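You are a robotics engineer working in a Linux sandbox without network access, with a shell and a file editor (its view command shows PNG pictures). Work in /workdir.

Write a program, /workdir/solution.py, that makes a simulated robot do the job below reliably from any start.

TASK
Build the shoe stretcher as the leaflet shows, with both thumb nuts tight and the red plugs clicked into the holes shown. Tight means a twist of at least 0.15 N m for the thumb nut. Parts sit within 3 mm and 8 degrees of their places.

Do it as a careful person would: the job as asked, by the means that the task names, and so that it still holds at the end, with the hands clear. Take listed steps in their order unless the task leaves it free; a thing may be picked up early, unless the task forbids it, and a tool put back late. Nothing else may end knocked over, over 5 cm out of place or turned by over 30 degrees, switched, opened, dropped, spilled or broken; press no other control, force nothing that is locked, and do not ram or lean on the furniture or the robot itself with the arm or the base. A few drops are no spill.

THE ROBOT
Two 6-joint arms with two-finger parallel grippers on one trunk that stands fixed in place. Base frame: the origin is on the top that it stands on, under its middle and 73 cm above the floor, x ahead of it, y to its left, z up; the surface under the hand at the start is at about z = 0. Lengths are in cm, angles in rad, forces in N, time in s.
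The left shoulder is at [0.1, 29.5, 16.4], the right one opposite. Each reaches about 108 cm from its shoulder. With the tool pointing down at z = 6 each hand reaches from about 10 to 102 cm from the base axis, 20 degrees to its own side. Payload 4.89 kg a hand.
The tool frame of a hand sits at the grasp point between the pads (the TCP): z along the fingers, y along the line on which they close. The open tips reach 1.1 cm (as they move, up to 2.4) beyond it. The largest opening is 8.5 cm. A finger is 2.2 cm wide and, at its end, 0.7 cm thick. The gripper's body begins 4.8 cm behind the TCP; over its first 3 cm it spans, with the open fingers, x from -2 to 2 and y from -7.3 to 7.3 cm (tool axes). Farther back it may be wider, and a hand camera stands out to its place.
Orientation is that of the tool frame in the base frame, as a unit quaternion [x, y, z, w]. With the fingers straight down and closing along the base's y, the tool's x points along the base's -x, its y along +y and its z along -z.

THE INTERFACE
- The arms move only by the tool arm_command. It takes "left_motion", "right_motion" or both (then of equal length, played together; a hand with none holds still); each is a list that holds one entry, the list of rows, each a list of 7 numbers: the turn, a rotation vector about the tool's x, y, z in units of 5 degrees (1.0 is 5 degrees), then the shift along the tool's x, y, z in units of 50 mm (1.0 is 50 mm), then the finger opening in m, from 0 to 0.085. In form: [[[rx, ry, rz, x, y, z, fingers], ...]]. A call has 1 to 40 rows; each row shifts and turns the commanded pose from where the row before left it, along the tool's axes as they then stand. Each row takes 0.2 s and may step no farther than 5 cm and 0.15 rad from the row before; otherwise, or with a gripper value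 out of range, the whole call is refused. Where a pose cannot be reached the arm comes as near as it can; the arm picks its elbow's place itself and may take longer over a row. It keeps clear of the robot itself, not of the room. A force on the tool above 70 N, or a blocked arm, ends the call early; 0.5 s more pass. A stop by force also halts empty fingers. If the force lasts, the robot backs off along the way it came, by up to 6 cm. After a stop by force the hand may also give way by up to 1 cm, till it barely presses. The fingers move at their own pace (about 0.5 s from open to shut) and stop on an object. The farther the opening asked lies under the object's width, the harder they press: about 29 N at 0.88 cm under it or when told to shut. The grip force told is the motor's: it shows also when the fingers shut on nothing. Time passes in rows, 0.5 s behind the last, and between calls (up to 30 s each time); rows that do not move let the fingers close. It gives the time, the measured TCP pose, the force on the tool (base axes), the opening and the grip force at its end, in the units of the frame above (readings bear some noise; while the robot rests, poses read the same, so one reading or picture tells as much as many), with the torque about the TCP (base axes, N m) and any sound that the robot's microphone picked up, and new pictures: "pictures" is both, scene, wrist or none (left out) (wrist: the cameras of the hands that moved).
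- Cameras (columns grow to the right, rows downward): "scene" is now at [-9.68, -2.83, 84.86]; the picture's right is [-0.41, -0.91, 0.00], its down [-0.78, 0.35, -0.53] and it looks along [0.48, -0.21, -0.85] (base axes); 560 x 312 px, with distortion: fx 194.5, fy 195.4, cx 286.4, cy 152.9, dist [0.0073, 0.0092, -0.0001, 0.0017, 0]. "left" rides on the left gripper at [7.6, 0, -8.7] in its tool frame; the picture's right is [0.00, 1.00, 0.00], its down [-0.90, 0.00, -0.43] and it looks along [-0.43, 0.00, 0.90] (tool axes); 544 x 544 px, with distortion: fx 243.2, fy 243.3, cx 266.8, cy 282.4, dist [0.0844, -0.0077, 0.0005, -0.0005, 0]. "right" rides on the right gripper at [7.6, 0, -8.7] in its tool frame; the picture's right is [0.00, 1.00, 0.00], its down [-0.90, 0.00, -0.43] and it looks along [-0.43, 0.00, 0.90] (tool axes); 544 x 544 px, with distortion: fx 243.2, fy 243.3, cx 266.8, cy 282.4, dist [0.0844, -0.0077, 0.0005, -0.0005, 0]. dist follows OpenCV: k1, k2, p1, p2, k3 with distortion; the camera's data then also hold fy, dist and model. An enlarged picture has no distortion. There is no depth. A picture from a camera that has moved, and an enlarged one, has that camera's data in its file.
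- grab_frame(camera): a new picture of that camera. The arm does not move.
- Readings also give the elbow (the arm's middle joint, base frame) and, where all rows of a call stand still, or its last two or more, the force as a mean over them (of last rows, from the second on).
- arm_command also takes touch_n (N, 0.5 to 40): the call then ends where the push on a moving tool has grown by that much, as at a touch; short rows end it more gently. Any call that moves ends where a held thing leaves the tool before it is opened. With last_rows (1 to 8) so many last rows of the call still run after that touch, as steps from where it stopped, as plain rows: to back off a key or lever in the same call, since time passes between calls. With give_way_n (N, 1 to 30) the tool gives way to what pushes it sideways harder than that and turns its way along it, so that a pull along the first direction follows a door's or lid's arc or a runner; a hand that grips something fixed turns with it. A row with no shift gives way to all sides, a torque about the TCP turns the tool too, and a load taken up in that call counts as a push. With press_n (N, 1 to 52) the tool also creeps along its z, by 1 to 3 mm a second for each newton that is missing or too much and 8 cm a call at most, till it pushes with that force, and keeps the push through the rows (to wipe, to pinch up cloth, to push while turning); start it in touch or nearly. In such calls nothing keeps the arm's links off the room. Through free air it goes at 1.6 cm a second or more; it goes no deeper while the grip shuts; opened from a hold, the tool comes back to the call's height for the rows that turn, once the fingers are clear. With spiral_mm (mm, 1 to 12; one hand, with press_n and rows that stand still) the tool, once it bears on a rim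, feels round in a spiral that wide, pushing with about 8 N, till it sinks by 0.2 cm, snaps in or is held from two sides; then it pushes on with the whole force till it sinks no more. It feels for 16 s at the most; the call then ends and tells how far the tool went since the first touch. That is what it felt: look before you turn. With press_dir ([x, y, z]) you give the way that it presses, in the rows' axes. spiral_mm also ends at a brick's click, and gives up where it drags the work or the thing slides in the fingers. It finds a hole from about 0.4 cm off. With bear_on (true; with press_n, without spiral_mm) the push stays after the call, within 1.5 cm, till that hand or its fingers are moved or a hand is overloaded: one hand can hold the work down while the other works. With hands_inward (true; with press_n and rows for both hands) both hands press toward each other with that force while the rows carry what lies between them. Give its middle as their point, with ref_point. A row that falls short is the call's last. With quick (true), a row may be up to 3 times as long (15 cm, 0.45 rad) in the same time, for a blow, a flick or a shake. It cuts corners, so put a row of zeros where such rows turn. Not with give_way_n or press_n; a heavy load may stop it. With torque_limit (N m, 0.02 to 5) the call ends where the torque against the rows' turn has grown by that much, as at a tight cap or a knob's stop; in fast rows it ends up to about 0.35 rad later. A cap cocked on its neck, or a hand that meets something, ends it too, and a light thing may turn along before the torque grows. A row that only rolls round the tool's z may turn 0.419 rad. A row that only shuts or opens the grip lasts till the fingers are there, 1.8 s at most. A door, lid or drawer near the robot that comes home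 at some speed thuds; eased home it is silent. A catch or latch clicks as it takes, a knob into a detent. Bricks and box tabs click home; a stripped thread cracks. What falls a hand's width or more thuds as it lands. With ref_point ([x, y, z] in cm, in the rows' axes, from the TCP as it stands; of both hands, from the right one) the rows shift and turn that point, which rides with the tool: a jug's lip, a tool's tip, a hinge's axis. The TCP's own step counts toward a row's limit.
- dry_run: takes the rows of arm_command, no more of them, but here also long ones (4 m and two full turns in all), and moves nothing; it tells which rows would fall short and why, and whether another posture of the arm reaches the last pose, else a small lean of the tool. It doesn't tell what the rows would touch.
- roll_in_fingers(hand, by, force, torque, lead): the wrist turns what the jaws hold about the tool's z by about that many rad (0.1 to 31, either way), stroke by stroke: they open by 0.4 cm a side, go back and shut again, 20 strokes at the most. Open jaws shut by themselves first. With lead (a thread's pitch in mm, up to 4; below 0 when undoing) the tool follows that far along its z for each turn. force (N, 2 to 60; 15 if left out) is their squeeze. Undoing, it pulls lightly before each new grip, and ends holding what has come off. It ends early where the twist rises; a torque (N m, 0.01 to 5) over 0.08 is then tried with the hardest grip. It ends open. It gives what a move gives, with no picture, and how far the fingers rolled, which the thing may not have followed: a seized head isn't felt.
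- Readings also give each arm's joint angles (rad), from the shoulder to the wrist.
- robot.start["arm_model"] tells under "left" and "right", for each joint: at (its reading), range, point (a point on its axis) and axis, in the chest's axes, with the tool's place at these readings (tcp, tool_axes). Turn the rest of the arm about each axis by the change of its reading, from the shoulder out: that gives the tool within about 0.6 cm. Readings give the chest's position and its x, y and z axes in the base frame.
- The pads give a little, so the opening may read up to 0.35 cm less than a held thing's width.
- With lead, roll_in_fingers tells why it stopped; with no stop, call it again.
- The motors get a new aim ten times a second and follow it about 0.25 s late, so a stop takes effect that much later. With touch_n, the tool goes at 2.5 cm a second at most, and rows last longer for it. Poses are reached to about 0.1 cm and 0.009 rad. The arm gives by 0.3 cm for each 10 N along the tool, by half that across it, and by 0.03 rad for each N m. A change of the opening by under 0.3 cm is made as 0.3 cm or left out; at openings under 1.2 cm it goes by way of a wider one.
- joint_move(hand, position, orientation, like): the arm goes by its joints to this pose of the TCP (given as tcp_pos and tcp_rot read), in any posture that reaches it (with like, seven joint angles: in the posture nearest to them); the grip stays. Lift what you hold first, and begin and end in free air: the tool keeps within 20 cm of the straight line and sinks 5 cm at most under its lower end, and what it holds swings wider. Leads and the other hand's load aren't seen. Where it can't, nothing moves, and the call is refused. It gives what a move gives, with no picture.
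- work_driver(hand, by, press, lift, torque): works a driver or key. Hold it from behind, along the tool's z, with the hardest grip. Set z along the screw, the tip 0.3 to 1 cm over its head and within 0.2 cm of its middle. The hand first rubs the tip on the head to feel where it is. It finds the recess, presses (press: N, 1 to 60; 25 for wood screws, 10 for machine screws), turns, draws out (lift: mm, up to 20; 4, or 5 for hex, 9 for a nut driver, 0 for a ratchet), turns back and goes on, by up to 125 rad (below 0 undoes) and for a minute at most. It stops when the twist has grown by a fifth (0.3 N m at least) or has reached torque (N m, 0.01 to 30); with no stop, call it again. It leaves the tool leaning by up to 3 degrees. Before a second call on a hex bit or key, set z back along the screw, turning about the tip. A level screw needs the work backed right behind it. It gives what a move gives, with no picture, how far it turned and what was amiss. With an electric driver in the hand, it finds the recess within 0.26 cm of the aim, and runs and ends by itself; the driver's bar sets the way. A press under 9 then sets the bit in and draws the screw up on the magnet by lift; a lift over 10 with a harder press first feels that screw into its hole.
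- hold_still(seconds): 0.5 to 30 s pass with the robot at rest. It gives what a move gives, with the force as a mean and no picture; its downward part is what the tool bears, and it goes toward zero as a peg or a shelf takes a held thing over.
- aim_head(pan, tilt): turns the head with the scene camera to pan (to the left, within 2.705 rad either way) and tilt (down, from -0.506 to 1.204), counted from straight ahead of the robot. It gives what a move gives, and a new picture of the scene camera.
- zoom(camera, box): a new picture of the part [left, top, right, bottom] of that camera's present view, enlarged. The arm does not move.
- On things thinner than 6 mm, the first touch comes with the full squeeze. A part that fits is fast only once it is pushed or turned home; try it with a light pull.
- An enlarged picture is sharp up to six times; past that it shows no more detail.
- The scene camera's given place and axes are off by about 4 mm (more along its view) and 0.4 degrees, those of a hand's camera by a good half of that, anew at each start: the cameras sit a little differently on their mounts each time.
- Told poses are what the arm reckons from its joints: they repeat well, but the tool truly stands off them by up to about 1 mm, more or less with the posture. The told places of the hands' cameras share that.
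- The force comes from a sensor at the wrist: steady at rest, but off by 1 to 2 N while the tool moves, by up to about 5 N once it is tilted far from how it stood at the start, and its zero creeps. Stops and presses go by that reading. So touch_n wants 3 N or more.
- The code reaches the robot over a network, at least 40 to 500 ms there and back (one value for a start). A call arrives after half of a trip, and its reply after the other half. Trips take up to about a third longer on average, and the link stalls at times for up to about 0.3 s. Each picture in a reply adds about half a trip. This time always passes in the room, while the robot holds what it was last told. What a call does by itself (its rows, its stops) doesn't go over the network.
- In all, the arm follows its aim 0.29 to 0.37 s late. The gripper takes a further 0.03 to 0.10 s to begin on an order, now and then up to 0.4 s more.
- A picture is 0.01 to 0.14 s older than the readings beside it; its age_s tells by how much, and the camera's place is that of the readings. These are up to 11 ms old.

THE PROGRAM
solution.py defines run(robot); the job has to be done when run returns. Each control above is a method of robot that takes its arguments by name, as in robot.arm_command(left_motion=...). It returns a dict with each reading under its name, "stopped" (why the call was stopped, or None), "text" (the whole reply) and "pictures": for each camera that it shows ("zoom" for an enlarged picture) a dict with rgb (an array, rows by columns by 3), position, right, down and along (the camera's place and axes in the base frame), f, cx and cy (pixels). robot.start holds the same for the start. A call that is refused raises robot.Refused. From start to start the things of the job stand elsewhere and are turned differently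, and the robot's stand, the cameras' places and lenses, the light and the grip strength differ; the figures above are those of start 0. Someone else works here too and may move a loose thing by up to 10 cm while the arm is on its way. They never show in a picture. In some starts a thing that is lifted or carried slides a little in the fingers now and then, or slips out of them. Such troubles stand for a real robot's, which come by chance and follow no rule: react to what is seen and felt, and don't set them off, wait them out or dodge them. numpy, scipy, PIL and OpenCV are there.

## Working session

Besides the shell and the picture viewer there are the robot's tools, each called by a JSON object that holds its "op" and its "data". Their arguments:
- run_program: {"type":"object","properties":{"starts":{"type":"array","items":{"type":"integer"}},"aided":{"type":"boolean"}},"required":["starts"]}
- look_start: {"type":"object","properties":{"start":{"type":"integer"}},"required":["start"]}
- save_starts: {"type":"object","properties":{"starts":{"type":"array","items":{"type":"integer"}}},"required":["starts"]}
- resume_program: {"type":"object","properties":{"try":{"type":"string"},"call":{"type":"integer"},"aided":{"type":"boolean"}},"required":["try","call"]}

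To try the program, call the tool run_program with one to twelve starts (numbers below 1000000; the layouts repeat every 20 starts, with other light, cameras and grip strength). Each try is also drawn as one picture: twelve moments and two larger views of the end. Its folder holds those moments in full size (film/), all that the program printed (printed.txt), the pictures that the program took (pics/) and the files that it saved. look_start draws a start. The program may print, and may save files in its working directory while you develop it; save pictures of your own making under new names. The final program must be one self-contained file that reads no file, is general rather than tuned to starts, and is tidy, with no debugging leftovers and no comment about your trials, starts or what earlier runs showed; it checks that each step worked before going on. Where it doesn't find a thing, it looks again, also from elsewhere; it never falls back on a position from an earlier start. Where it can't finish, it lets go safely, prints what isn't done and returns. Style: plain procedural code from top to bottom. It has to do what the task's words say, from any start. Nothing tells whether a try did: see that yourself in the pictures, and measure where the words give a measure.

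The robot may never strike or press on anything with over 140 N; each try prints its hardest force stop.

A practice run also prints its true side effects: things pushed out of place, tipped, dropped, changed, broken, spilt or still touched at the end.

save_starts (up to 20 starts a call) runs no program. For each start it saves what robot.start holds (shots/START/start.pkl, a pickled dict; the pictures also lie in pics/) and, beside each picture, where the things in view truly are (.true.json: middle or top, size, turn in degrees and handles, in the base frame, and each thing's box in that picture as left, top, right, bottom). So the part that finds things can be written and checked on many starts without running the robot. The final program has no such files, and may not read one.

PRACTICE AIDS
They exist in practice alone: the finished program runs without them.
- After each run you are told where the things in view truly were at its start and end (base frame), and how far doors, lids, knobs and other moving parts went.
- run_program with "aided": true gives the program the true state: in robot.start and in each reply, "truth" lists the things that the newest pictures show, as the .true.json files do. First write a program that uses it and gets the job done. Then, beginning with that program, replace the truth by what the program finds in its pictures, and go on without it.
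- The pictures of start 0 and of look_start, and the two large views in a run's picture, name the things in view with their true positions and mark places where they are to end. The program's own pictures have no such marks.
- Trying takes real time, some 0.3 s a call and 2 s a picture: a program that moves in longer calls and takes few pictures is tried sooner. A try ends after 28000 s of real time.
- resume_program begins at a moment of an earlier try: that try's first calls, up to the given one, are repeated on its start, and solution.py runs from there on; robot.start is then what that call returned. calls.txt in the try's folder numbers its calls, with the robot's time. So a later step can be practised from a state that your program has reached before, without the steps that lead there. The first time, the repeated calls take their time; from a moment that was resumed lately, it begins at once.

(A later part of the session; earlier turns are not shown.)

```bash
cd /workdir && cat src/40_fitting.py src/50_search.py
```

```text
# ---------------------------------------------------------------- fitting models to pictures

# The logarithms of red against blue, and of green against both, for BLUE, WOOD, BRASS, GREY and RED.
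SHADES = np.array([(-0.5, 0.02), (0.55, 0.07), (1.0, 0.3), (0.0, 0.01), (1.0, -0.3)], np.float32)


def told_camera(picture):
    axes = np.column_stack([picture["right"], picture["down"], picture["along"]])
    return frame(picture["position"], Rotation.from_matrix(axes).as_matrix())


def camera(view):
    return view.told @ job.camera_error[view.hand]


def project(view, points):
    seen = apply(inv(camera(view)), points)
    return seen[..., :2] / np.maximum(seen[..., 2:], 0.1) * view.f + view.centre


def sample(image, pixels):
    table = np.asarray(pixels, np.float32).reshape(len(pixels), -1, 2)
    values = cv2.remap(image, table[..., 0], table[..., 1], cv2.INTER_LINEAR, borderMode=cv2.BORDER_REPLICATE)
    return values.reshape(np.shape(pixels)[:-1] + image.shape[2:])


def photograph(hand, points=None):
    """An enlarged picture from a hand's camera that takes in the points, or all that it sees."""
    lens = job.robot.start["pictures"][hand]
    size = np.array(lens["rgb"].shape[1::-1])
    middle, half = size / 2, size.min() / 2
    if points is not None:
        seen = apply(inv(tool(hand) @ job.mount[hand]), points)
        rays = seen[:, :2] / np.maximum(seen[:, 2:], 1)
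        stretch = 1 + lens["dist"][0] * np.minimum((rays ** 2).sum(1, keepdims=True), 2)
        pixels = np.clip(rays * stretch * lens["f"] + [lens["cx"], lens["cy"]], 0, size)
        half = np.clip(np.ptp(pixels, axis=0).max() / 2, 46, half)
        middle = np.clip((pixels.min(0) + pixels.max(0)) / 2, half, size - half)
    reply = job.robot.zoom(camera=hand, box=[int(edge) for edge in (*(middle - half), *(middle + half))])
    return make_view(hand, reply["pictures"]["zoom"], tool(hand), width(hand))


def make_view(hand, picture, tool_pose, opening):
    """A picture with its camera, the gripper in front of it and how well each pixel agrees with each shade.

    The first picture of each camera tells its colour cast, from the blue board.
    """
    rgb = picture["rgb"].astype(np.float32)
    red, green, blue = np.log(cv2.GaussianBlur(rgb, (0, 0), 0.7) + 4).transpose(2, 0, 1)
    if hand not in job.cast:
        warmth = cv2.blur(red - blue, (7, 7))
        job.cast[hand] = np.median(warmth[warmth < np.percentile(warmth, 4) + 0.12]) - SHADES[BLUE, 0]
    warmth, greenness = red - blue - job.cast[hand], green - (red + blue) / 2
    distance = np.array([((warmth - w) / 0.3) ** 2 + ((greenness - g) / 0.13) ** 2 for w, g in SHADES])
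    likeness = np.exp(distance.min(0) - distance)
    return Record(hand=hand, told=told_camera(picture), tool=tool_pose, gripper=gripper_model(opening),
                  f=picture["f"], centre=np.array([picture["cx"], picture["cy"]]), light=(red + green + blue) / 3,
                  soft=cv2.GaussianBlur(np.sqrt(rgb), (0, 0), 0.9), shades=np.float32(likeness / likeness.sum(0)))


def facing(hand, target, distance, yaw=0.0, slant=0.0, pitch=0.0):
    """The tool pose at which the camera sees the target from that far, along a line slanted from the vertical."""
    pose = pointing_down([0, 0, 0], yaw, pitch)
    sight = turn(UP * yaw) @ [np.sin(slant), 0, -np.cos(slant)]
    return shifted(pose, target - distance * sight - apply(pose, job.mount[hand][:3, 3]))


def in_sight(view, points, blockers=()):
    """Which points lie in the picture and are hidden neither by the gripper nor by the blockers (model, pose)."""
    pixels, eye = project(view, points), camera(view)[:3, 3]
    clear = ((pixels > 6) & (pixels < np.array(view.light.shape[::-1]) - 7)).all(1)
    points = points + 0.3 * unit(eye - points)
    for model, pose in [(view.gripper, view.tool), *blockers]:
        back = inv(pose)
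        clear[clear] = ~hidden(apply(back, points[clear]), apply(back, eye), model, 0.08)
    return clear


def visible_edges(view, model, pose, blockers):
    eye = apply(inv(pose), camera(view)[:3, 3])
    first, second = ((eye - model.point) * model.n1).sum(1), ((eye - model.point) * model.n2).sum(1)
    chosen = np.flatnonzero((first * second < 0) | (model.sharp & (first > 0) & (second > 0)))
    chosen = chosen[~hidden(model.point[chosen], eye, model)]
    return chosen[in_sight(view, apply(pose, model.point[chosen]), blockers)]


def scan_edges(view, model, pose, chosen, reach, pivot):
    """The picture's contrast along a line across each chosen edge, and how the edge moves with the pose."""
    eye = camera(view)
    points = apply(pose, model.point[chosen])
    pixels = project(view, points)
    pixel = (points - eye[:3, 3]) @ eye[:3, 2] / view.f
    along = project(view, points + 0.01 * model.tangent[chosen] @ pose[:3, :3].T) - pixels
    weight = model.weight[chosen] * norm(along, axis=1) * pixel / 0.01
    along = unit(along)
    across = along[:, ::-1] * [1, -1]
    span = int(np.clip(reach / np.median(pixel), 3, 60))
    steps = np.arange(-span - 1, span + 2)
    profile = sum(sample(view.soft, (pixels + along * k)[:, None] + across[:, None] * steps[:, None])
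                  for k in (-1.5, 0, 1.5)) / 3
    direction = across @ eye[:3, :2].T - (across * (pixels - view.centre)).sum(1, keepdims=True) / view.f * eye[:3, 2]
    direction = direction @ pivot[:3, :3]
    return Record(contrast=norm(profile[:, 2:] - profile[:, :-2], axis=2), span=span, pixel=pixel, weight=weight,
                  slopes=np.hstack([direction, np.cross(apply(inv(pivot), points), direction)]))


def best_guess(scans, limits):
    """Of many small changes of the pose, the one that puts the edges on most contrast."""
    changes = np.vstack([np.zeros(6), np.random.default_rng(0).normal(size=(1500, 6)) * limits / 2])
    score = 0
    for scan in scans:
        contrast = cv2.GaussianBlur(scan.contrast.clip(max=1.2), (0, 1), max(0.5, 0.04 / np.median(scan.pixel)))
        steps = (changes @ scan.slopes.T / scan.pixel).round().astype(int).clip(-scan.span, scan.span)
        score += contrast[np.arange(len(contrast)), steps + scan.span] @ scan.weight
    return changes[score.argmax()]


def nearest_edges(scan):
    """How far each edge lies from the likeliest peak of contrast, and how far that peak is to be trusted."""
    before, here, after = scan.contrast[:, :-2], scan.contrast[:, 1:-1], scan.contrast[:, 2:]
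    steps, peaks = np.arange(1 - scan.span, scan.span), (here >= before) & (here >= after)
    best = np.arange(len(here)), (np.sqrt(here) * peaks * np.exp(-(steps / scan.span) ** 2)).argmax(1)
    before, here, after = before[best], here[best], after[best]
    between = np.clip((before - after) / np.minimum(2 * (before + after) - 4 * here, -1e-6), -0.5, 0.5)
    return (steps[best[1]] + between) * scan.pixel, np.clip(here - 0.3, 0, 1) * peaks[best]


def least_change(scans, reach, firmness, pull):
    """The change of the pose that lays the edges on their peaks, and the share of them that it brings there."""
    offset, trust = np.hstack([nearest_edges(scan) for scan in scans])
    slopes, weight, pixel = map(np.concatenate, zip(*((scan.slopes, scan.weight, scan.pixel) for scan in scans)))
    change = np.zeros(6)
    for _ in range(5):
        vote = weight * trust / (0.06 * (1 + ((offset - slopes @ change) / (0.35 * reach + 0.2 * pixel)) ** 2)) ** 2
        change = np.linalg.solve(slopes.T @ (slopes * vote[:, None]) + np.diag(firmness),
                                 slopes.T @ (vote * offset) + firmness * pull)
    match = np.exp(-((offset - slopes @ change) / (0.05 + 0.5 * pixel)) ** 2)
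    return change, (weight * trust * match).sum() / max(weight.sum(), 10)


def fit(model, expected, views, spread, blockers=(), reach=0.6, pivot=None):
    """Moves a pose, by about reach at most, until the model's edges lie on those of the pictures.

    spread tells how far it is likely to be from the expected pose, along and about the pivot's axes.
    Returns the pose and the share of its visible edges that were found in place.
    """
    pivot = flat(apply(expected, model.middle), yaw_of(expected)) if pivot is None else pivot
    pose, spread, corners = expected, np.array(spread, float), apply(inv(pivot) @ expected, model.corners)
    levers = np.r_[1, 1, 1, [norm(np.delete(corners, axis, 1), axis=1).max() / 0.7 for axis in range(3)]]
    stages = [(True, radius) for radius in (reach, reach / 2.5) if radius > 0.2]
    for coarse, radius in stages + [(False, min(reach, radius)) for radius in (0.25, 0.15, 0.1)]:
        chosen = [(view, visible_edges(view, model, pose, blockers)) for view in views]
        scans = [scan_edges(view, model, pose, edges, radius * (1.3 if coarse else 1), pivot)
                 for view, edges in chosen if len(edges) > 5]
        if not scans:
            return pose, 0.0
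        if coarse:
            change = best_guess(scans, np.minimum(2 * spread, radius / levers))
        else:
            change, share = least_change(scans, radius, spread ** -2, six(inv(pivot) @ expected @ inv(pose) @ pivot))
        pose = pivot @ nudge(change) @ inv(pivot) @ pose
    return pose, share


def calibrate(hand, sightings):
    """Finds how the camera really sits on the hand from (view, pose) sightings of one thing at rest."""
    start = sightings[0][1]

    def misfit(unknowns):
        error, true = nudge(unknowns[:6]), start @ nudge(unknowns[6:])
        terms = [unknowns[:6] / [0.3, 0.3, 0.3, 0.004, 0.004, 0.004], [(true[2, 3] - BOARD_TOP) / 0.08]]
        for view, pose in sightings:
            pose = view.told @ error @ inv(camera(view)) @ pose
            off = apply(pose, [0, 0, 3]) - apply(true, [0, 0, 3])
            sight = unit(pose[:3, 3] - view.told[:3, 3])
            terms += [(off - 0.5 * sight * (off @ sight)) / 0.04, six(inv(true) @ pose)[3:] / 0.005]
        return np.concatenate(terms)

    result = least_squares(misfit, np.zeros(12), loss="soft_l1", f_scale=2)
    job.camera_error[hand] = nudge(result.x[:6])
    return start @ nudge(result.x[6:]), np.abs(result.fun).max()


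# ---------------------------------------------------------------- searching pictures

CELL = 0.3


def grid(centre, cells):
    """Points on the table, so many cells to each side of a centre."""
    xs, ys = (middle + CELL * np.arange(-count, count + 1) for middle, count in zip(centre, cells))
    return np.dstack(np.meshgrid(xs, ys, [0], indexing="ij"))


def laid_out(view, image, ground):
    """What a picture shows at the points of a grid."""
    return cv2.remap(image, project(view, ground).astype(np.float32), None, cv2.INTER_LINEAR, borderValue=0)


def expected_shades(view, known):
    """For each pixel, the shade of the known thing (model, pose) or gripper that shows there, else -1."""
    image, eye = np.full(view.light.shape, -1, np.int16), camera(view)
    solids = [(apply(pose, points), shade) for model, pose in [(view.gripper, view.tool), *known]
              for points, shade, _ in model.solids]
    for points, shade in sorted(solids, key=lambda solid: solid[0][:, 2].max()):
        points = cut(points, eye[:3, 2], eye[:3, 3] @ eye[:3, 2] + 1)
        if len(points):
            outline = cv2.convexHull(project(view, points).round().astype(np.int32))
            cv2.polylines(cv2.fillConvexPoly(image, outline, shade), [outline], True, shade, 3)
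    return image


def largest_patch(views, shade, ground):
    """Those points of a grid that make up the largest patch of one shade."""
    seen = np.max([laid_out(view, view.shades[shade] * (expected_shades(view, []) < 0), ground) for view in views], 0)
    mask = cv2.morphologyEx(np.uint8(seen > 0.6), cv2.MORPH_OPEN, np.ones((5, 5)))
    filled = cv2.morphologyEx(mask, cv2.MORPH_CLOSE, np.ones((15, 15)))
    count, labels, sizes, _ = cv2.connectedComponentsWithStats(filled)
    if count < 2 or sizes[1:, 4].max() * CELL ** 2 < 60:
        raise Trouble("the board or the leaflet is not in sight")
    return ground[(labels == 1 + sizes[1:, 4].argmax()) & (mask > 0)]


def find_board(views):
    """The board's pose (x away from the robot) and half its depth and width."""
    points = largest_patch(views, BLUE, grid([34, 0], [113, 220]) + UP * BOARD_TOP)
    centre, _, angle = cv2.minAreaRect(points[:, :2].astype(np.float32))
    pose = flat([*centre, 0], wrap(4 * np.radians(angle)) / 4)
    return pose, np.abs(apply(inv(pose), points)[:, :2]).max(0)


def find_leaflet(views):
    """The middle of the foot of the leaflet, which stands behind the board and faces the robot."""
    points = largest_patch(views, GREY, grid(apply(job.board, [job.board_size[0] + 5, 0, 0]), [15, 140]))
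    front = np.percentile(points[:, 0], 4)
    foot = points[points[:, 0] < front + 2]
    return frame([front, (foot[:, 1].min() + foot[:, 1].max()) / 2, 0])


def clues(view, known):
    """Maps of the shades and, last, of small dark spots, without what wide surfaces or the known things explain."""
    maps, expected = view.shades.copy(), expected_shades(view, known)
    span = int(1.3 * view.f / camera(view)[2, 3]) | 1
    for shade, size, share in [(WOOD, 7, 0.55), (GREY, 4, 0.9)]:
        expanse = cv2.morphologyEx(cv2.blur(maps[shade], (5, 5)), cv2.MORPH_OPEN, np.ones((size * span, size * span)))
        maps[shade] *= 1 - share * expanse
    for shade, image in enumerate(maps):
        image[expected == shade] *= 0.15
    spots = np.min([cv2.morphologyEx(view.light, cv2.MORPH_BLACKHAT, np.uint8(line)) for line in
                    (np.ones((1, span)), np.ones((span, 1)), np.eye(span), np.eye(span)[::-1])], axis=0)
    spots = cv2.dilate(np.clip(spots / 0.4, 0, 1), np.ones((3, 3)))
    return np.concatenate([maps, [spots]]) * (expected != ANY)


def guesses(views, known, model, groups, centre, cells, count):
    """Where around a centre a model covers most of its shades, and its holes dark spots: (cover, pose).

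    Each group lists poses to be shifted over the table, and gives count guesses at most.
    """
    maps, rim = [clues(view, known) for view in views], int(model.radius / CELL) + 2
    ground, wider = grid(centre, cells), grid(centre, np.add(cells, rim))
    chosen, (rows, columns, _) = np.random.default_rng(0).permutation(len(model.skin))[:70], ground.shape

    @cache
    def layer(shade, height):
        return sum(laid_out(view, clue[shade], wider + UP * height) for view, clue in zip(views, maps)) / len(views)

    def peaks(pose):
        holes = [hole for hole, _, side in model.holes if side * pose[2, 2] > 0.6]
        points, middle = apply(pose, np.vstack([model.skin[chosen], *holes])), apply(pose, model.middle) * [1, 1, 0]
        weights = np.array([2 / len(chosen)] * len(chosen) + [1 / len(holes) for _ in holes])
        steps = ((points - middle) / CELL).round().astype(int) + rim
        shades, heights = [*model.shade[chosen], *[-1] * len(holes)], (points[:, 2] * 2).round() / 2
        cover = np.zeros((rows, columns), np.float32)
        for shade, height, weight, (row, column, _) in zip(shades, heights, weights / weights.sum(), steps):
            cv2.scaleAdd(layer(shade, height)[row:row + rows, column:column + columns], weight, cover, cover)
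        top = (cover == cv2.dilate(cover, np.ones((7, 7)))) & (cover > 0.4)
        values, spots = cover[top], ground[top]
        return [(values[k], shifted(pose, spots[k] - middle)) for k in np.argsort(-values)[:count]]

    found = []
    for group in groups:
        kept = []
        for cover, pose in best_first(guess for pose in group for guess in peaks(pose)):
            gaps = (gap(pose @ frame(model.middle), taken @ frame(model.middle)) for _, taken in kept)
            if len(kept) < count and all(distance > 1.5 or angle > 0.4 for distance, angle in gaps):
                kept.append((cover, pose))
        found += kept
    return found


def best_first(scored):
    return sorted(scored, key=lambda entry: -entry[0])


def shade_match(view, model, pose, blockers=()):
    """How well the picture shows a model's shades at that pose, and the share of it that is in sight."""
    points, eye = apply(pose, model.skin), apply(inv(pose), camera(view)[:3, 3])
    facing_us = np.flatnonzero((unit(eye - model.skin) * model.skin_normal).sum(1) > 0.3)
    facing_us = facing_us[~hidden(model.skin[facing_us], eye, model)]
    seen = facing_us[in_sight(view, points[facing_us], blockers)]
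    if len(seen) < 3:
        return 0.0, 0.0
    column, row = project(view, points[seen]).round().astype(int).T
    return view.shades[model.shade[seen], row, column].mean(), len(seen) / len(facing_us)
```

```bash
cd /workdir && cat src/60_parts.py
```

```text
# ---------------------------------------------------------------- keeping track of the parts

def tipped(pitch, roll=0.0):
    return frame(rotation=turn([0, pitch, 0]) @ turn([roll, 0, 0]))


def tilts(pitches, rolls=(0,)):
    return [tipped(pitch, roll) for pitch, roll in product(pitches, rolls)]


def half_kind(side):
    return Record(width=3.9, contact=(4.9, side * 0.35, 1.9), depth=0.65, yaws=(0, np.pi), steepest=0.3,
                  symmetry=1, turns=48, level=BOARD_TOP,
                  rests=[*tilts([0], [0, side * np.pi / 2, -side * np.pi / 2]), tipped(0.17, np.pi)],
                  tilts=tilts(np.linspace(-0.36, 0.36, 5), np.arange(-7, 9) * np.pi / 8),
                  lead_in=0.0, entry=STUD_TOP - SEAT, home=1.1, swerve=side * 0.018)


# Gripping: the width between the fingers, the spot that they grip, how far the tips reach past it, the tool's yaws
#   and how far it may lean on the part.
# Searching: how many turns about its axis leave the part the same, in how many steps of a turn it is searched for,
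#   how high its lowest point lies at first, how it can rest on the board (best first), how it may lie on other parts.
# Fitting: the height of the spot that enters first, the heights over the seat at which that spot meets its
#   counterpart and at which the part may be let go, and by how much it is turned out to pass the brass wedge.
KINDS = {
    "spindle": Record(width=0.72, contact=(-4.5, 0, 1.56), depth=0.96, yaws=(0, np.pi), steepest=0.55,
                      symmetry=1, turns=96, level=BOARD_TOP, rests=tilts([0], [0, 1.45, -1.45]),
                      tilts=tilts([-0.1, 0, 0.1], np.arange(-5, 6) * np.pi / 8)),
    "left half": half_kind(1),
    "right half": half_kind(-1),
    "plate": Record(width=2.8, contact=(0, 0, 0.15), depth=0.5, yaws=(np.pi / 2,), steepest=0.3,
                    symmetry=2, turns=24, level=1.7, rests=tilts([0]),
                    tilts=tilts(np.arange(-3, 5) * np.pi / 8, np.arange(6) * 0.28),
                    lead_in=0.0, entry=STUD_TOP - SEAT - HUMP, home=0.7, swerve=0),
    "nut": Record(width=2.3, contact=(0, 0, 0.95), depth=0.4, yaws=(0,), steepest=0.3,
                  symmetry=12, turns=18, level=BOARD_TOP, rests=tilts([0, 0.73, np.pi / 2, np.pi]),
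                  tilts=tilts(np.linspace(0, np.pi, 11)),
                  lead_in=0.0, entry=STUD_TOP - SEAT - HUMP - PLATE_THICK, home=0.78, swerve=0),
    "heel": Record(width=5.2, contact=(-0.2, 0, 2.4), depth=0.8, yaws=(0, np.pi), steepest=0.55,
                   symmetry=1, turns=18, level=BOARD_TOP,
                   rests=tilts([0, np.pi / 2]) + tilts([0], [np.pi / 2, -np.pi / 2, np.pi]),
                   tilts=tilts(np.arange(-3, 4) * 0.45, np.arange(-6, 8) * np.pi / 7),
                   lead_in=2.2, entry=HEEL_PIN_TOP - SEAT, home=0.3, swerve=0),
    "plug": Record(width=1.7, contact=(0, 0, 0.5), depth=0.28, yaws=(0,), steepest=0.55,
                   symmetry=12, turns=18, level=1.9, rests=tilts([0.98, np.pi / 2, 2.05, np.pi]),
                   tilts=tilts(np.linspace(0, np.pi, 11)),
                   lead_in=-PLUG_PIN, entry=PLUG_PIN, home=0.62, swerve=0),
    "block": Record(symmetry=2, turns=48, level=BOARD_TOP),
    "stand": Record(symmetry=2, turns=24, level=BOARD_TOP)}
RESTING = [1, 1, 0.015, 0.015, 0.015, 0.2]
LYING = [1, 1, 0.2, 0.02, 0.02, 0.2]
ANYHOW = [1, 1, 0.6, 0.2, 0.2, 0.3]
SEATED = [0.1, 0.1, 0.4, 0.04, 0.04, 0.05]
IN_HAND = [0.15, 0.1, 0.7, 0.03, 0.06, 0.08]
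HEIGHTS = range(7)
LIKELY, SURE = 0.33, 0.42
LOOKOUTS = [(42, 27, 30, 0), (39, 16, 33, 0), (38, 40, 24, 0.6), (30, 14, 24, -0.8)]


def kind_of(name):
    return KINDS[name.rstrip(" 0123456789")]


def model_of(name):
    return job.stretcher if name == "spindle" else MODELS[name.rstrip(" 0123456789")]


def is_round(name):
    return kind_of(name).symmetry > 2


def things(*left_out):
    """Models and poses of all that is known to stand about, the leaflet first."""
    parts = [(model_of(name), pose) for name, pose in job.poses.items() if name not in left_out]
    return [(LEAFLET, job.leaflet), *parts]


def add_to_stretcher(name, seat):
    """From now on the part is seen and avoided as one with the spindle."""
    whole, part = job.stretcher, model_of(name)
    job.stretcher = shape(whole.solids + [(apply(seat, points), *looks) for points, *looks in part.solids],
                          whole.holes + [(apply(seat, centre), *size) for centre, *size in part.holes])
    job.seats[name] = seat
    del job.poses[name]


def lose(name):
    """From now on the part has to be searched for, first near where it was."""
    if name in job.poses:
        job.last_seen[name] = middle_of(name, job.poses.pop(name))


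def twins(name, pose):
    """The poses in which a part looks and fits the same."""
    count = kind_of(name).symmetry
    return [pose @ flat([0, 0, 0], 2 * np.pi * k / count) for k in range(count)]


def middle_of(name, pose):
    return apply(pose, model_of(name).middle)


def nearer_hand(point):
    return HANDS[int(point[1] < 0)]


def resting(name, pose, level=BOARD_TOP):
    """A pose lowered or raised until the part's lowest point lies at that level."""
    return above(pose, level - apply(pose, model_of(name).corners)[:, 2].min())


def level_off(name, pose):
    """Takes the small errors out of the pose of a part that stands level, and turns a tipped round part to suit."""
    centre, axis = middle_of(name, pose), pose[:3, 2]
    if abs(axis[2]) > np.cos(0.2 if is_round(name) else 0.07):
        pose = frame(centre, turn(swing(axis, UP * np.sign(axis[2])))) @ frame(-centre) @ pose
    elif is_round(name):
        pose = pose @ flat([0, 0, 0], np.arctan2(-pose[2, 1], -pose[2, 0]))
    return resting(name, pose) if gap(pose, resting(name, pose))[0] < 0.25 else pose


def room(pose, opening, *left_out):
    """How far a gripper at that pose stays from the parts about."""
    gripper, depths = gripper_model(opening, True), [-10.0]
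    for model, place in things(*left_out)[1:]:
        points = apply(inv(pose) @ place, np.vstack([model.point, model.skin]))
        points, corners = points[norm(points, axis=1) < 18], apply(inv(place) @ pose, gripper.corners)
        if len(points):
            depths += [depth_in(planes, points).max() for planes in gripper.planes]
            depths += [depth_in(planes, corners).max() for planes in model.planes]
    return -max(depths)


def close_up(hand, name, pose, margin=1.0):
    return photograph(hand, around(apply(pose, model_of(name).corners), margin))


def judge(views, name, pose, spread, reach=0.9, others=()):
    """Fits a part to pictures. Gives a score from 0 to 1 for how surely they show it, and its pose."""
    model, known = model_of(name), [*things(name), *others]
    pose, quality = fit(model, pose, views, spread, known, reach)
    match, seen = np.transpose([shade_match(view, model, pose, known) for view in views])
    return quality * np.sqrt(match @ seen / max(seen.sum(), len(views) / 2)), pose


def is_taken(name, pose):
    """Whether a like part is already fitted at that place."""
    return "spindle" in job.poses and any(
        norm(middle_of(fitted, job.poses["spindle"] @ seat) - middle_of(name, pose)) < 1.2
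        for fitted, seat in job.seats.items() if kind_of(fitted) is kind_of(name))


def search(views, name, attitudes, levels, spread, near=None, each=6):
    """Where pictures may show a part, near a point or anywhere about the board: (score, pose), best first.

    So many guesses are followed up for each attitude.
    """
    kind = kind_of(name)
    groups = [[resting(name, flat([0, 0, 0], 2 * np.pi * k / kind.turns) @ attitude, level) for level in levels
               for k in range(kind.turns // (kind.symmetry if abs(attitude[2, 2]) > 0.99 else 1))]
              for attitude in attitudes]
    centre, extent = (job.board[:3, 3] + [3, 0, 0], job.board_size + [12, 15]) if near is None else (near, [3.0, 3.0])
    found = guesses(views, things(name), model_of(name), groups, centre, np.divide(extent, CELL).astype(int), each)
    found = [(0.0, cover, pose) for cover, pose in found]
    for kept in (len(found), len(found) // 12 + 2, 2):
        judged = [(cover, *judge(views, name, pose, spread)) for _, cover, pose in found[:kept]]
        scored = [(score * np.sqrt(cover), cover, pose) for cover, score, pose in judged if not is_taken(name, pose)]
        found = best_first(scored + found[kept:])
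    return [(score, pose) for score, _, pose in found]


def distinct(name, found, places):
    """Those of the found poses that are not yet among the places; each is added to them."""
    for score, pose in found:
        if score > 0.08 and all(norm(middle_of(name, pose) - place) > 2.5 for place in places):
            places.append(middle_of(name, pose))
            yield pose


def pick_out(views, name):
    """Searches the hands' present wide pictures for a part that stands as at first, and notes where it is."""
    upright = name, [np.eye(4)], [kind_of(name).level], LYING
    found, view = max(((search([view], *upright), view) for view in views),
                      key=lambda result: result[0][0][0] if result[0] else 0)
    for rough in islice(distinct(name, found, []), 3):
        for score, pose in search([close_up(view.hand, name, rough, 2.5)], *upright, middle_of(name, rough))[:1]:
            if score > SURE:
                job.poses[name] = resting(name, level_off(name, pose), kind_of(name).level)
                return


def lookout(hand, x, y, height, yaw):
    return pointing_down([x, SIDE[hand] * y, height], SIDE[hand] * yaw, -0.3)


def survey(names):
    """Finds the board, the leaflet and as many of the parts as both hands see from over the board."""
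    views, job.poses = [], {}
    for hand in HANDS:
        move(hand, *route(hand, tool(hand), lookout(hand, *LOOKOUTS[0])))
    for hand in HANDS:
        travel(hand, lookout(hand, *LOOKOUTS[job.retries % 2]))
        views.append(photograph(hand))
    job.board, job.board_size = find_board(views)
    job.leaflet = find_leaflet(views)
    for name in names:
        pick_out(views, name)


def viewpoint(hand, point, turn_by, slant, pitch=0.0):
    """A tool pose that looks at a point from near."""
    pose = facing(hand, point, 21, easy_yaw(hand, point) + turn_by, slant, pitch)
    return at_height(pose, max(pose[2, 3], TRAVEL_HEIGHT))


def look_round(hand, name, pose):
    """Brings a hand's camera to one clear view of a part after another; yields the hand at each."""
    point, sights = middle_of(name, pose), []
    park(other(hand))
    for slant, turn_by in product((0, 0.45, -0.3, 0.65), (0, 1.2, -1.2, 2.4, -2.4)):
        goal = viewpoint(hand, point, turn_by, slant)
        eye = (goal @ job.mount[hand])[:3, 3]
        sight = unit(eye - point)
        if all(sight @ earlier < 0.93 for earlier in sights) and not any(
                hidden(apply(inv(place), [point + sight]), apply(inv(place), eye), model)[0]
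                for model, place in things(name)) and can_reach(hand, goal):
            travel(hand, goal)
            sights.append(sight)
            yield hand


def best_pose(views, name, point):
    """The score and pose of a part near a point; other attitudes are tried where none of its rests fits well."""
    kind, best = kind_of(name), (0.0, None)
    for attitudes, each in [([np.eye(4), *kind.rests], 16), (kind.tilts, 500 // len(kind.tilts))]:
        for score, pose in search(views, name, attitudes, HEIGHTS, ANYHOW, point, min(each, 16)):
            sunk = min(0, floor_gap(apply(pose, model_of(name).corners), -0.3) + 0.15)
            best = best_first([best, (score * np.exp(-(sunk / 0.35) ** 2), pose)])[0]
        if best[0] > 0.55:
            break
    return best


def make_out(name, rough):
    """Looks from three sides at a place where a part may lie in any way. Gives the best score and pose."""
    nearer = nearer_hand(point := middle_of(name, rough))
    stops = chain(look_round(nearer, name, rough), look_round(other(nearer), name, rough))
    views = [close_up(hand, name, rough, 2.5) for hand in islice(stops, 3)]
    return best_pose(views, name, point) if len(views) > 1 else (0.0, None)


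def take_stock(view):
    """Checks the known things against a wide picture, and searches it for those that are no longer in their places."""
    for name, pose in list(job.poses.items()):
        match, seen = shade_match(view, model_of(name), pose, things(name))
        if name == "spindle" and seen > 0.3:
            score, pose = judge([close_up(view.hand, name, pose)], name, pose, RESTING)
            if score > SURE:
                job.poses[name] = level_off(name, pose)
            else:
                pick_out([view], name)
        elif seen > 0.7 and match < 0.35:
            lose(name)
            pick_out([view], name)


def find(name):
    """Looks for a part until it is found: from over where it was last, then from other places."""
    places, tried = [(hand, lookout(hand, *numbers)) for numbers in LOOKOUTS for hand in HANDS], []
    if (last := job.last_seen.get(name)) is not None:
        places.sort(key=lambda place: norm(place[1][:2, 3] - last[:2]))
        over = np.clip(last + [10, 0, 0], [34, -36, 22], [44, 36, 22])
        places.insert(0, (nearer_hand(last), pointing_down(over, 0, -0.3)))
    best = LIKELY, None
    for hand, place in places:
        views = []
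        park(other(hand))
        for pose in (shifted(place, [0, aside, 0]) for aside in (6, -6)):
            if can_reach(hand, pose):
                travel(hand, pose)
                views.append(photograph(hand))
                take_stock(views[-1])
        found = search(views, name, [np.eye(4), *kind_of(name).rests], HEIGHTS, ANYHOW) if views else []
        for rough in islice(distinct(name, found, tried), 2):
            best = best_first([best, make_out(name, rough)])[0]
            if best[0] > SURE:
                break
        if best[0] > SURE:
            break
    if best[1] is None:
        raise Trouble(f"the {name} is nowhere to be seen")
    job.poses[name] = level_off(name, best[1])


def pose_of(name):
    if name not in job.poses:
        find(name)
    return job.poses[name]


def inspect(hand, name):
    """Measures a part from above, searching for it anew where it has moved. Gives the picture."""
    for _ in range(3):
        if not next(look_round(hand, name, pose_of(name)), None):
            raise Unreachable(f"the {hand} hand cannot look at the {name}")
        view = close_up(hand, name, job.poses[name], 2.0)
        score, pose = judge([view], name, job.poses[name], RESTING)
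        if score > LIKELY:
            job.poses[name] = level_off(name, pose)
            return view
        lose(name)
    raise Trouble(f"the {name} cannot be made out")


def tune_camera(hand):
    """Looks at the spindle from several sides to learn how the camera sits on the hand."""
    survey(["spindle"])
    if "spindle" not in job.poses:
        raise Trouble("the spindle is not in sight")
    pose, views = job.poses["spindle"], []
    park(other(hand))
    for angles in [(0.3, 0.1, 0), (0.9, 0.1, -0.4), (1.8, 0.2, 0), (0, 0.5, 0.35), (-0.9, 0.1, -0.4), (-1.8, 0.2, 0),
                   (-2.5, 0.2, 0), (2.5, 0.2, 0), (0, -0.2, -0.4), (1.2, 0.5, 0.3), (-1.2, 0.5, 0.3)]:
        goal = viewpoint(hand, apply(pose, [0, 0, 3]), *angles)
        if len(views) < 6 and room(goal, job.opening[hand]) > 1 and can_reach(hand, goal):
            travel(hand, goal)
            views.append(close_up(hand, "spindle", pose, 1.4))
    for reach in (1.1, 0.2):
        fits = [fit(job.stretcher, pose, [view], [1, 1, 0.4, 0.02, 0.02, 0.05], reach=reach) for view in views]
        sightings = [(view, seen) for view, (seen, quality) in zip(views, fits) if quality > 0.5]
        if len(sightings) < 4:
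            raise Trouble("the spindle was seen from too few sides")
        pose, misfit = calibrate(hand, sightings)
    if misfit > 4 + job.retries:
        job.camera_error[hand] = np.eye(4)
        raise Trouble("the views of the spindle do not agree")


def plug_marks(view):
    """The holes (side, number) that the leaflet's view from above marks red, if the picture shows that view."""
    sheet = np.dstack(np.meshgrid(np.arange(0, 16, 0.04), np.arange(-27, -3, 0.04), [0], indexing="ij"))
    pixels = project(view, apply(job.leaflet @ tipped(-np.pi / 3), sheet))
    ink = cv2.morphologyEx(sample(view.light, pixels), cv2.MORPH_BLACKHAT, np.ones((81, 81))) > 0.3
    wood, brass, red = (sample(view.shades[shade], pixels) for shade in (WOOD, BRASS, RED))
    holes = {(side, number): (x, side * (STUD_Y + y)) for side in (1, -1) for number, (x, y) in enumerate(PLUG_HOLES)}
    count, labels = cv2.connectedComponents(np.uint8(ink | (wood + brass + red > 0.5)))
    for label in range(1, count):
        points, marked = sheet[labels == label][:, :2], (labels == label) & (red > 0.5)
        if marked.sum() < 60 or not 6 < np.ptp(points[:, 1]) < 11:
            continue
        forward = np.linalg.svd(points - points.mean(0), full_matrices=False)[2][0]
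        forward *= np.sign((sheet[marked][:, :2].mean(0) - points.mean(0)) @ forward)
        axes = np.array([forward, [-forward[1], forward[0]]]).T
        low, high = (points @ axes).min(0), (points @ axes).max(0)
        _, _, sizes, centres = cv2.connectedComponentsWithStats(np.uint8(marked))
        dots = sample(np.float32(sheet[..., :2]), centres[1:][sizes[1:, 4] > 20]) @ axes
        dots = (dots - [high[0], (low[1] + high[1]) / 2]) * (TOE_X - BUTT_X) / (high[0] - low[0]) + [TOE_X, 0]
        marks = [hole for hole, place in holes.items() if norm(dots - place, axis=1).min() < 1.0]
        if len(marks) == len(dots) == 3:
            return sorted(marks, key=lambda hole: hole[1])
    return []


def read_leaflet():
    """Reads from the leaflet which holes take the three plugs."""
    target = apply(job.leaflet, DRAWING + [0, (0, -3, 3)[job.retries % 3], 0])
    for hand, distance, slant in [("right", 26, 0.96), ("right", 30, 0.8), ("left", 28, 0.9)]:
        park(other(hand))
        pose = facing(hand, target, distance, 0, slant, 0.7)
        if can_reach(hand, pose):
            travel(hand, pose)
            for margin in (8, 12):
                if marks := plug_marks(photograph(hand, around(target, margin))):
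                    return marks
    raise Trouble("the leaflet cannot be read")
```

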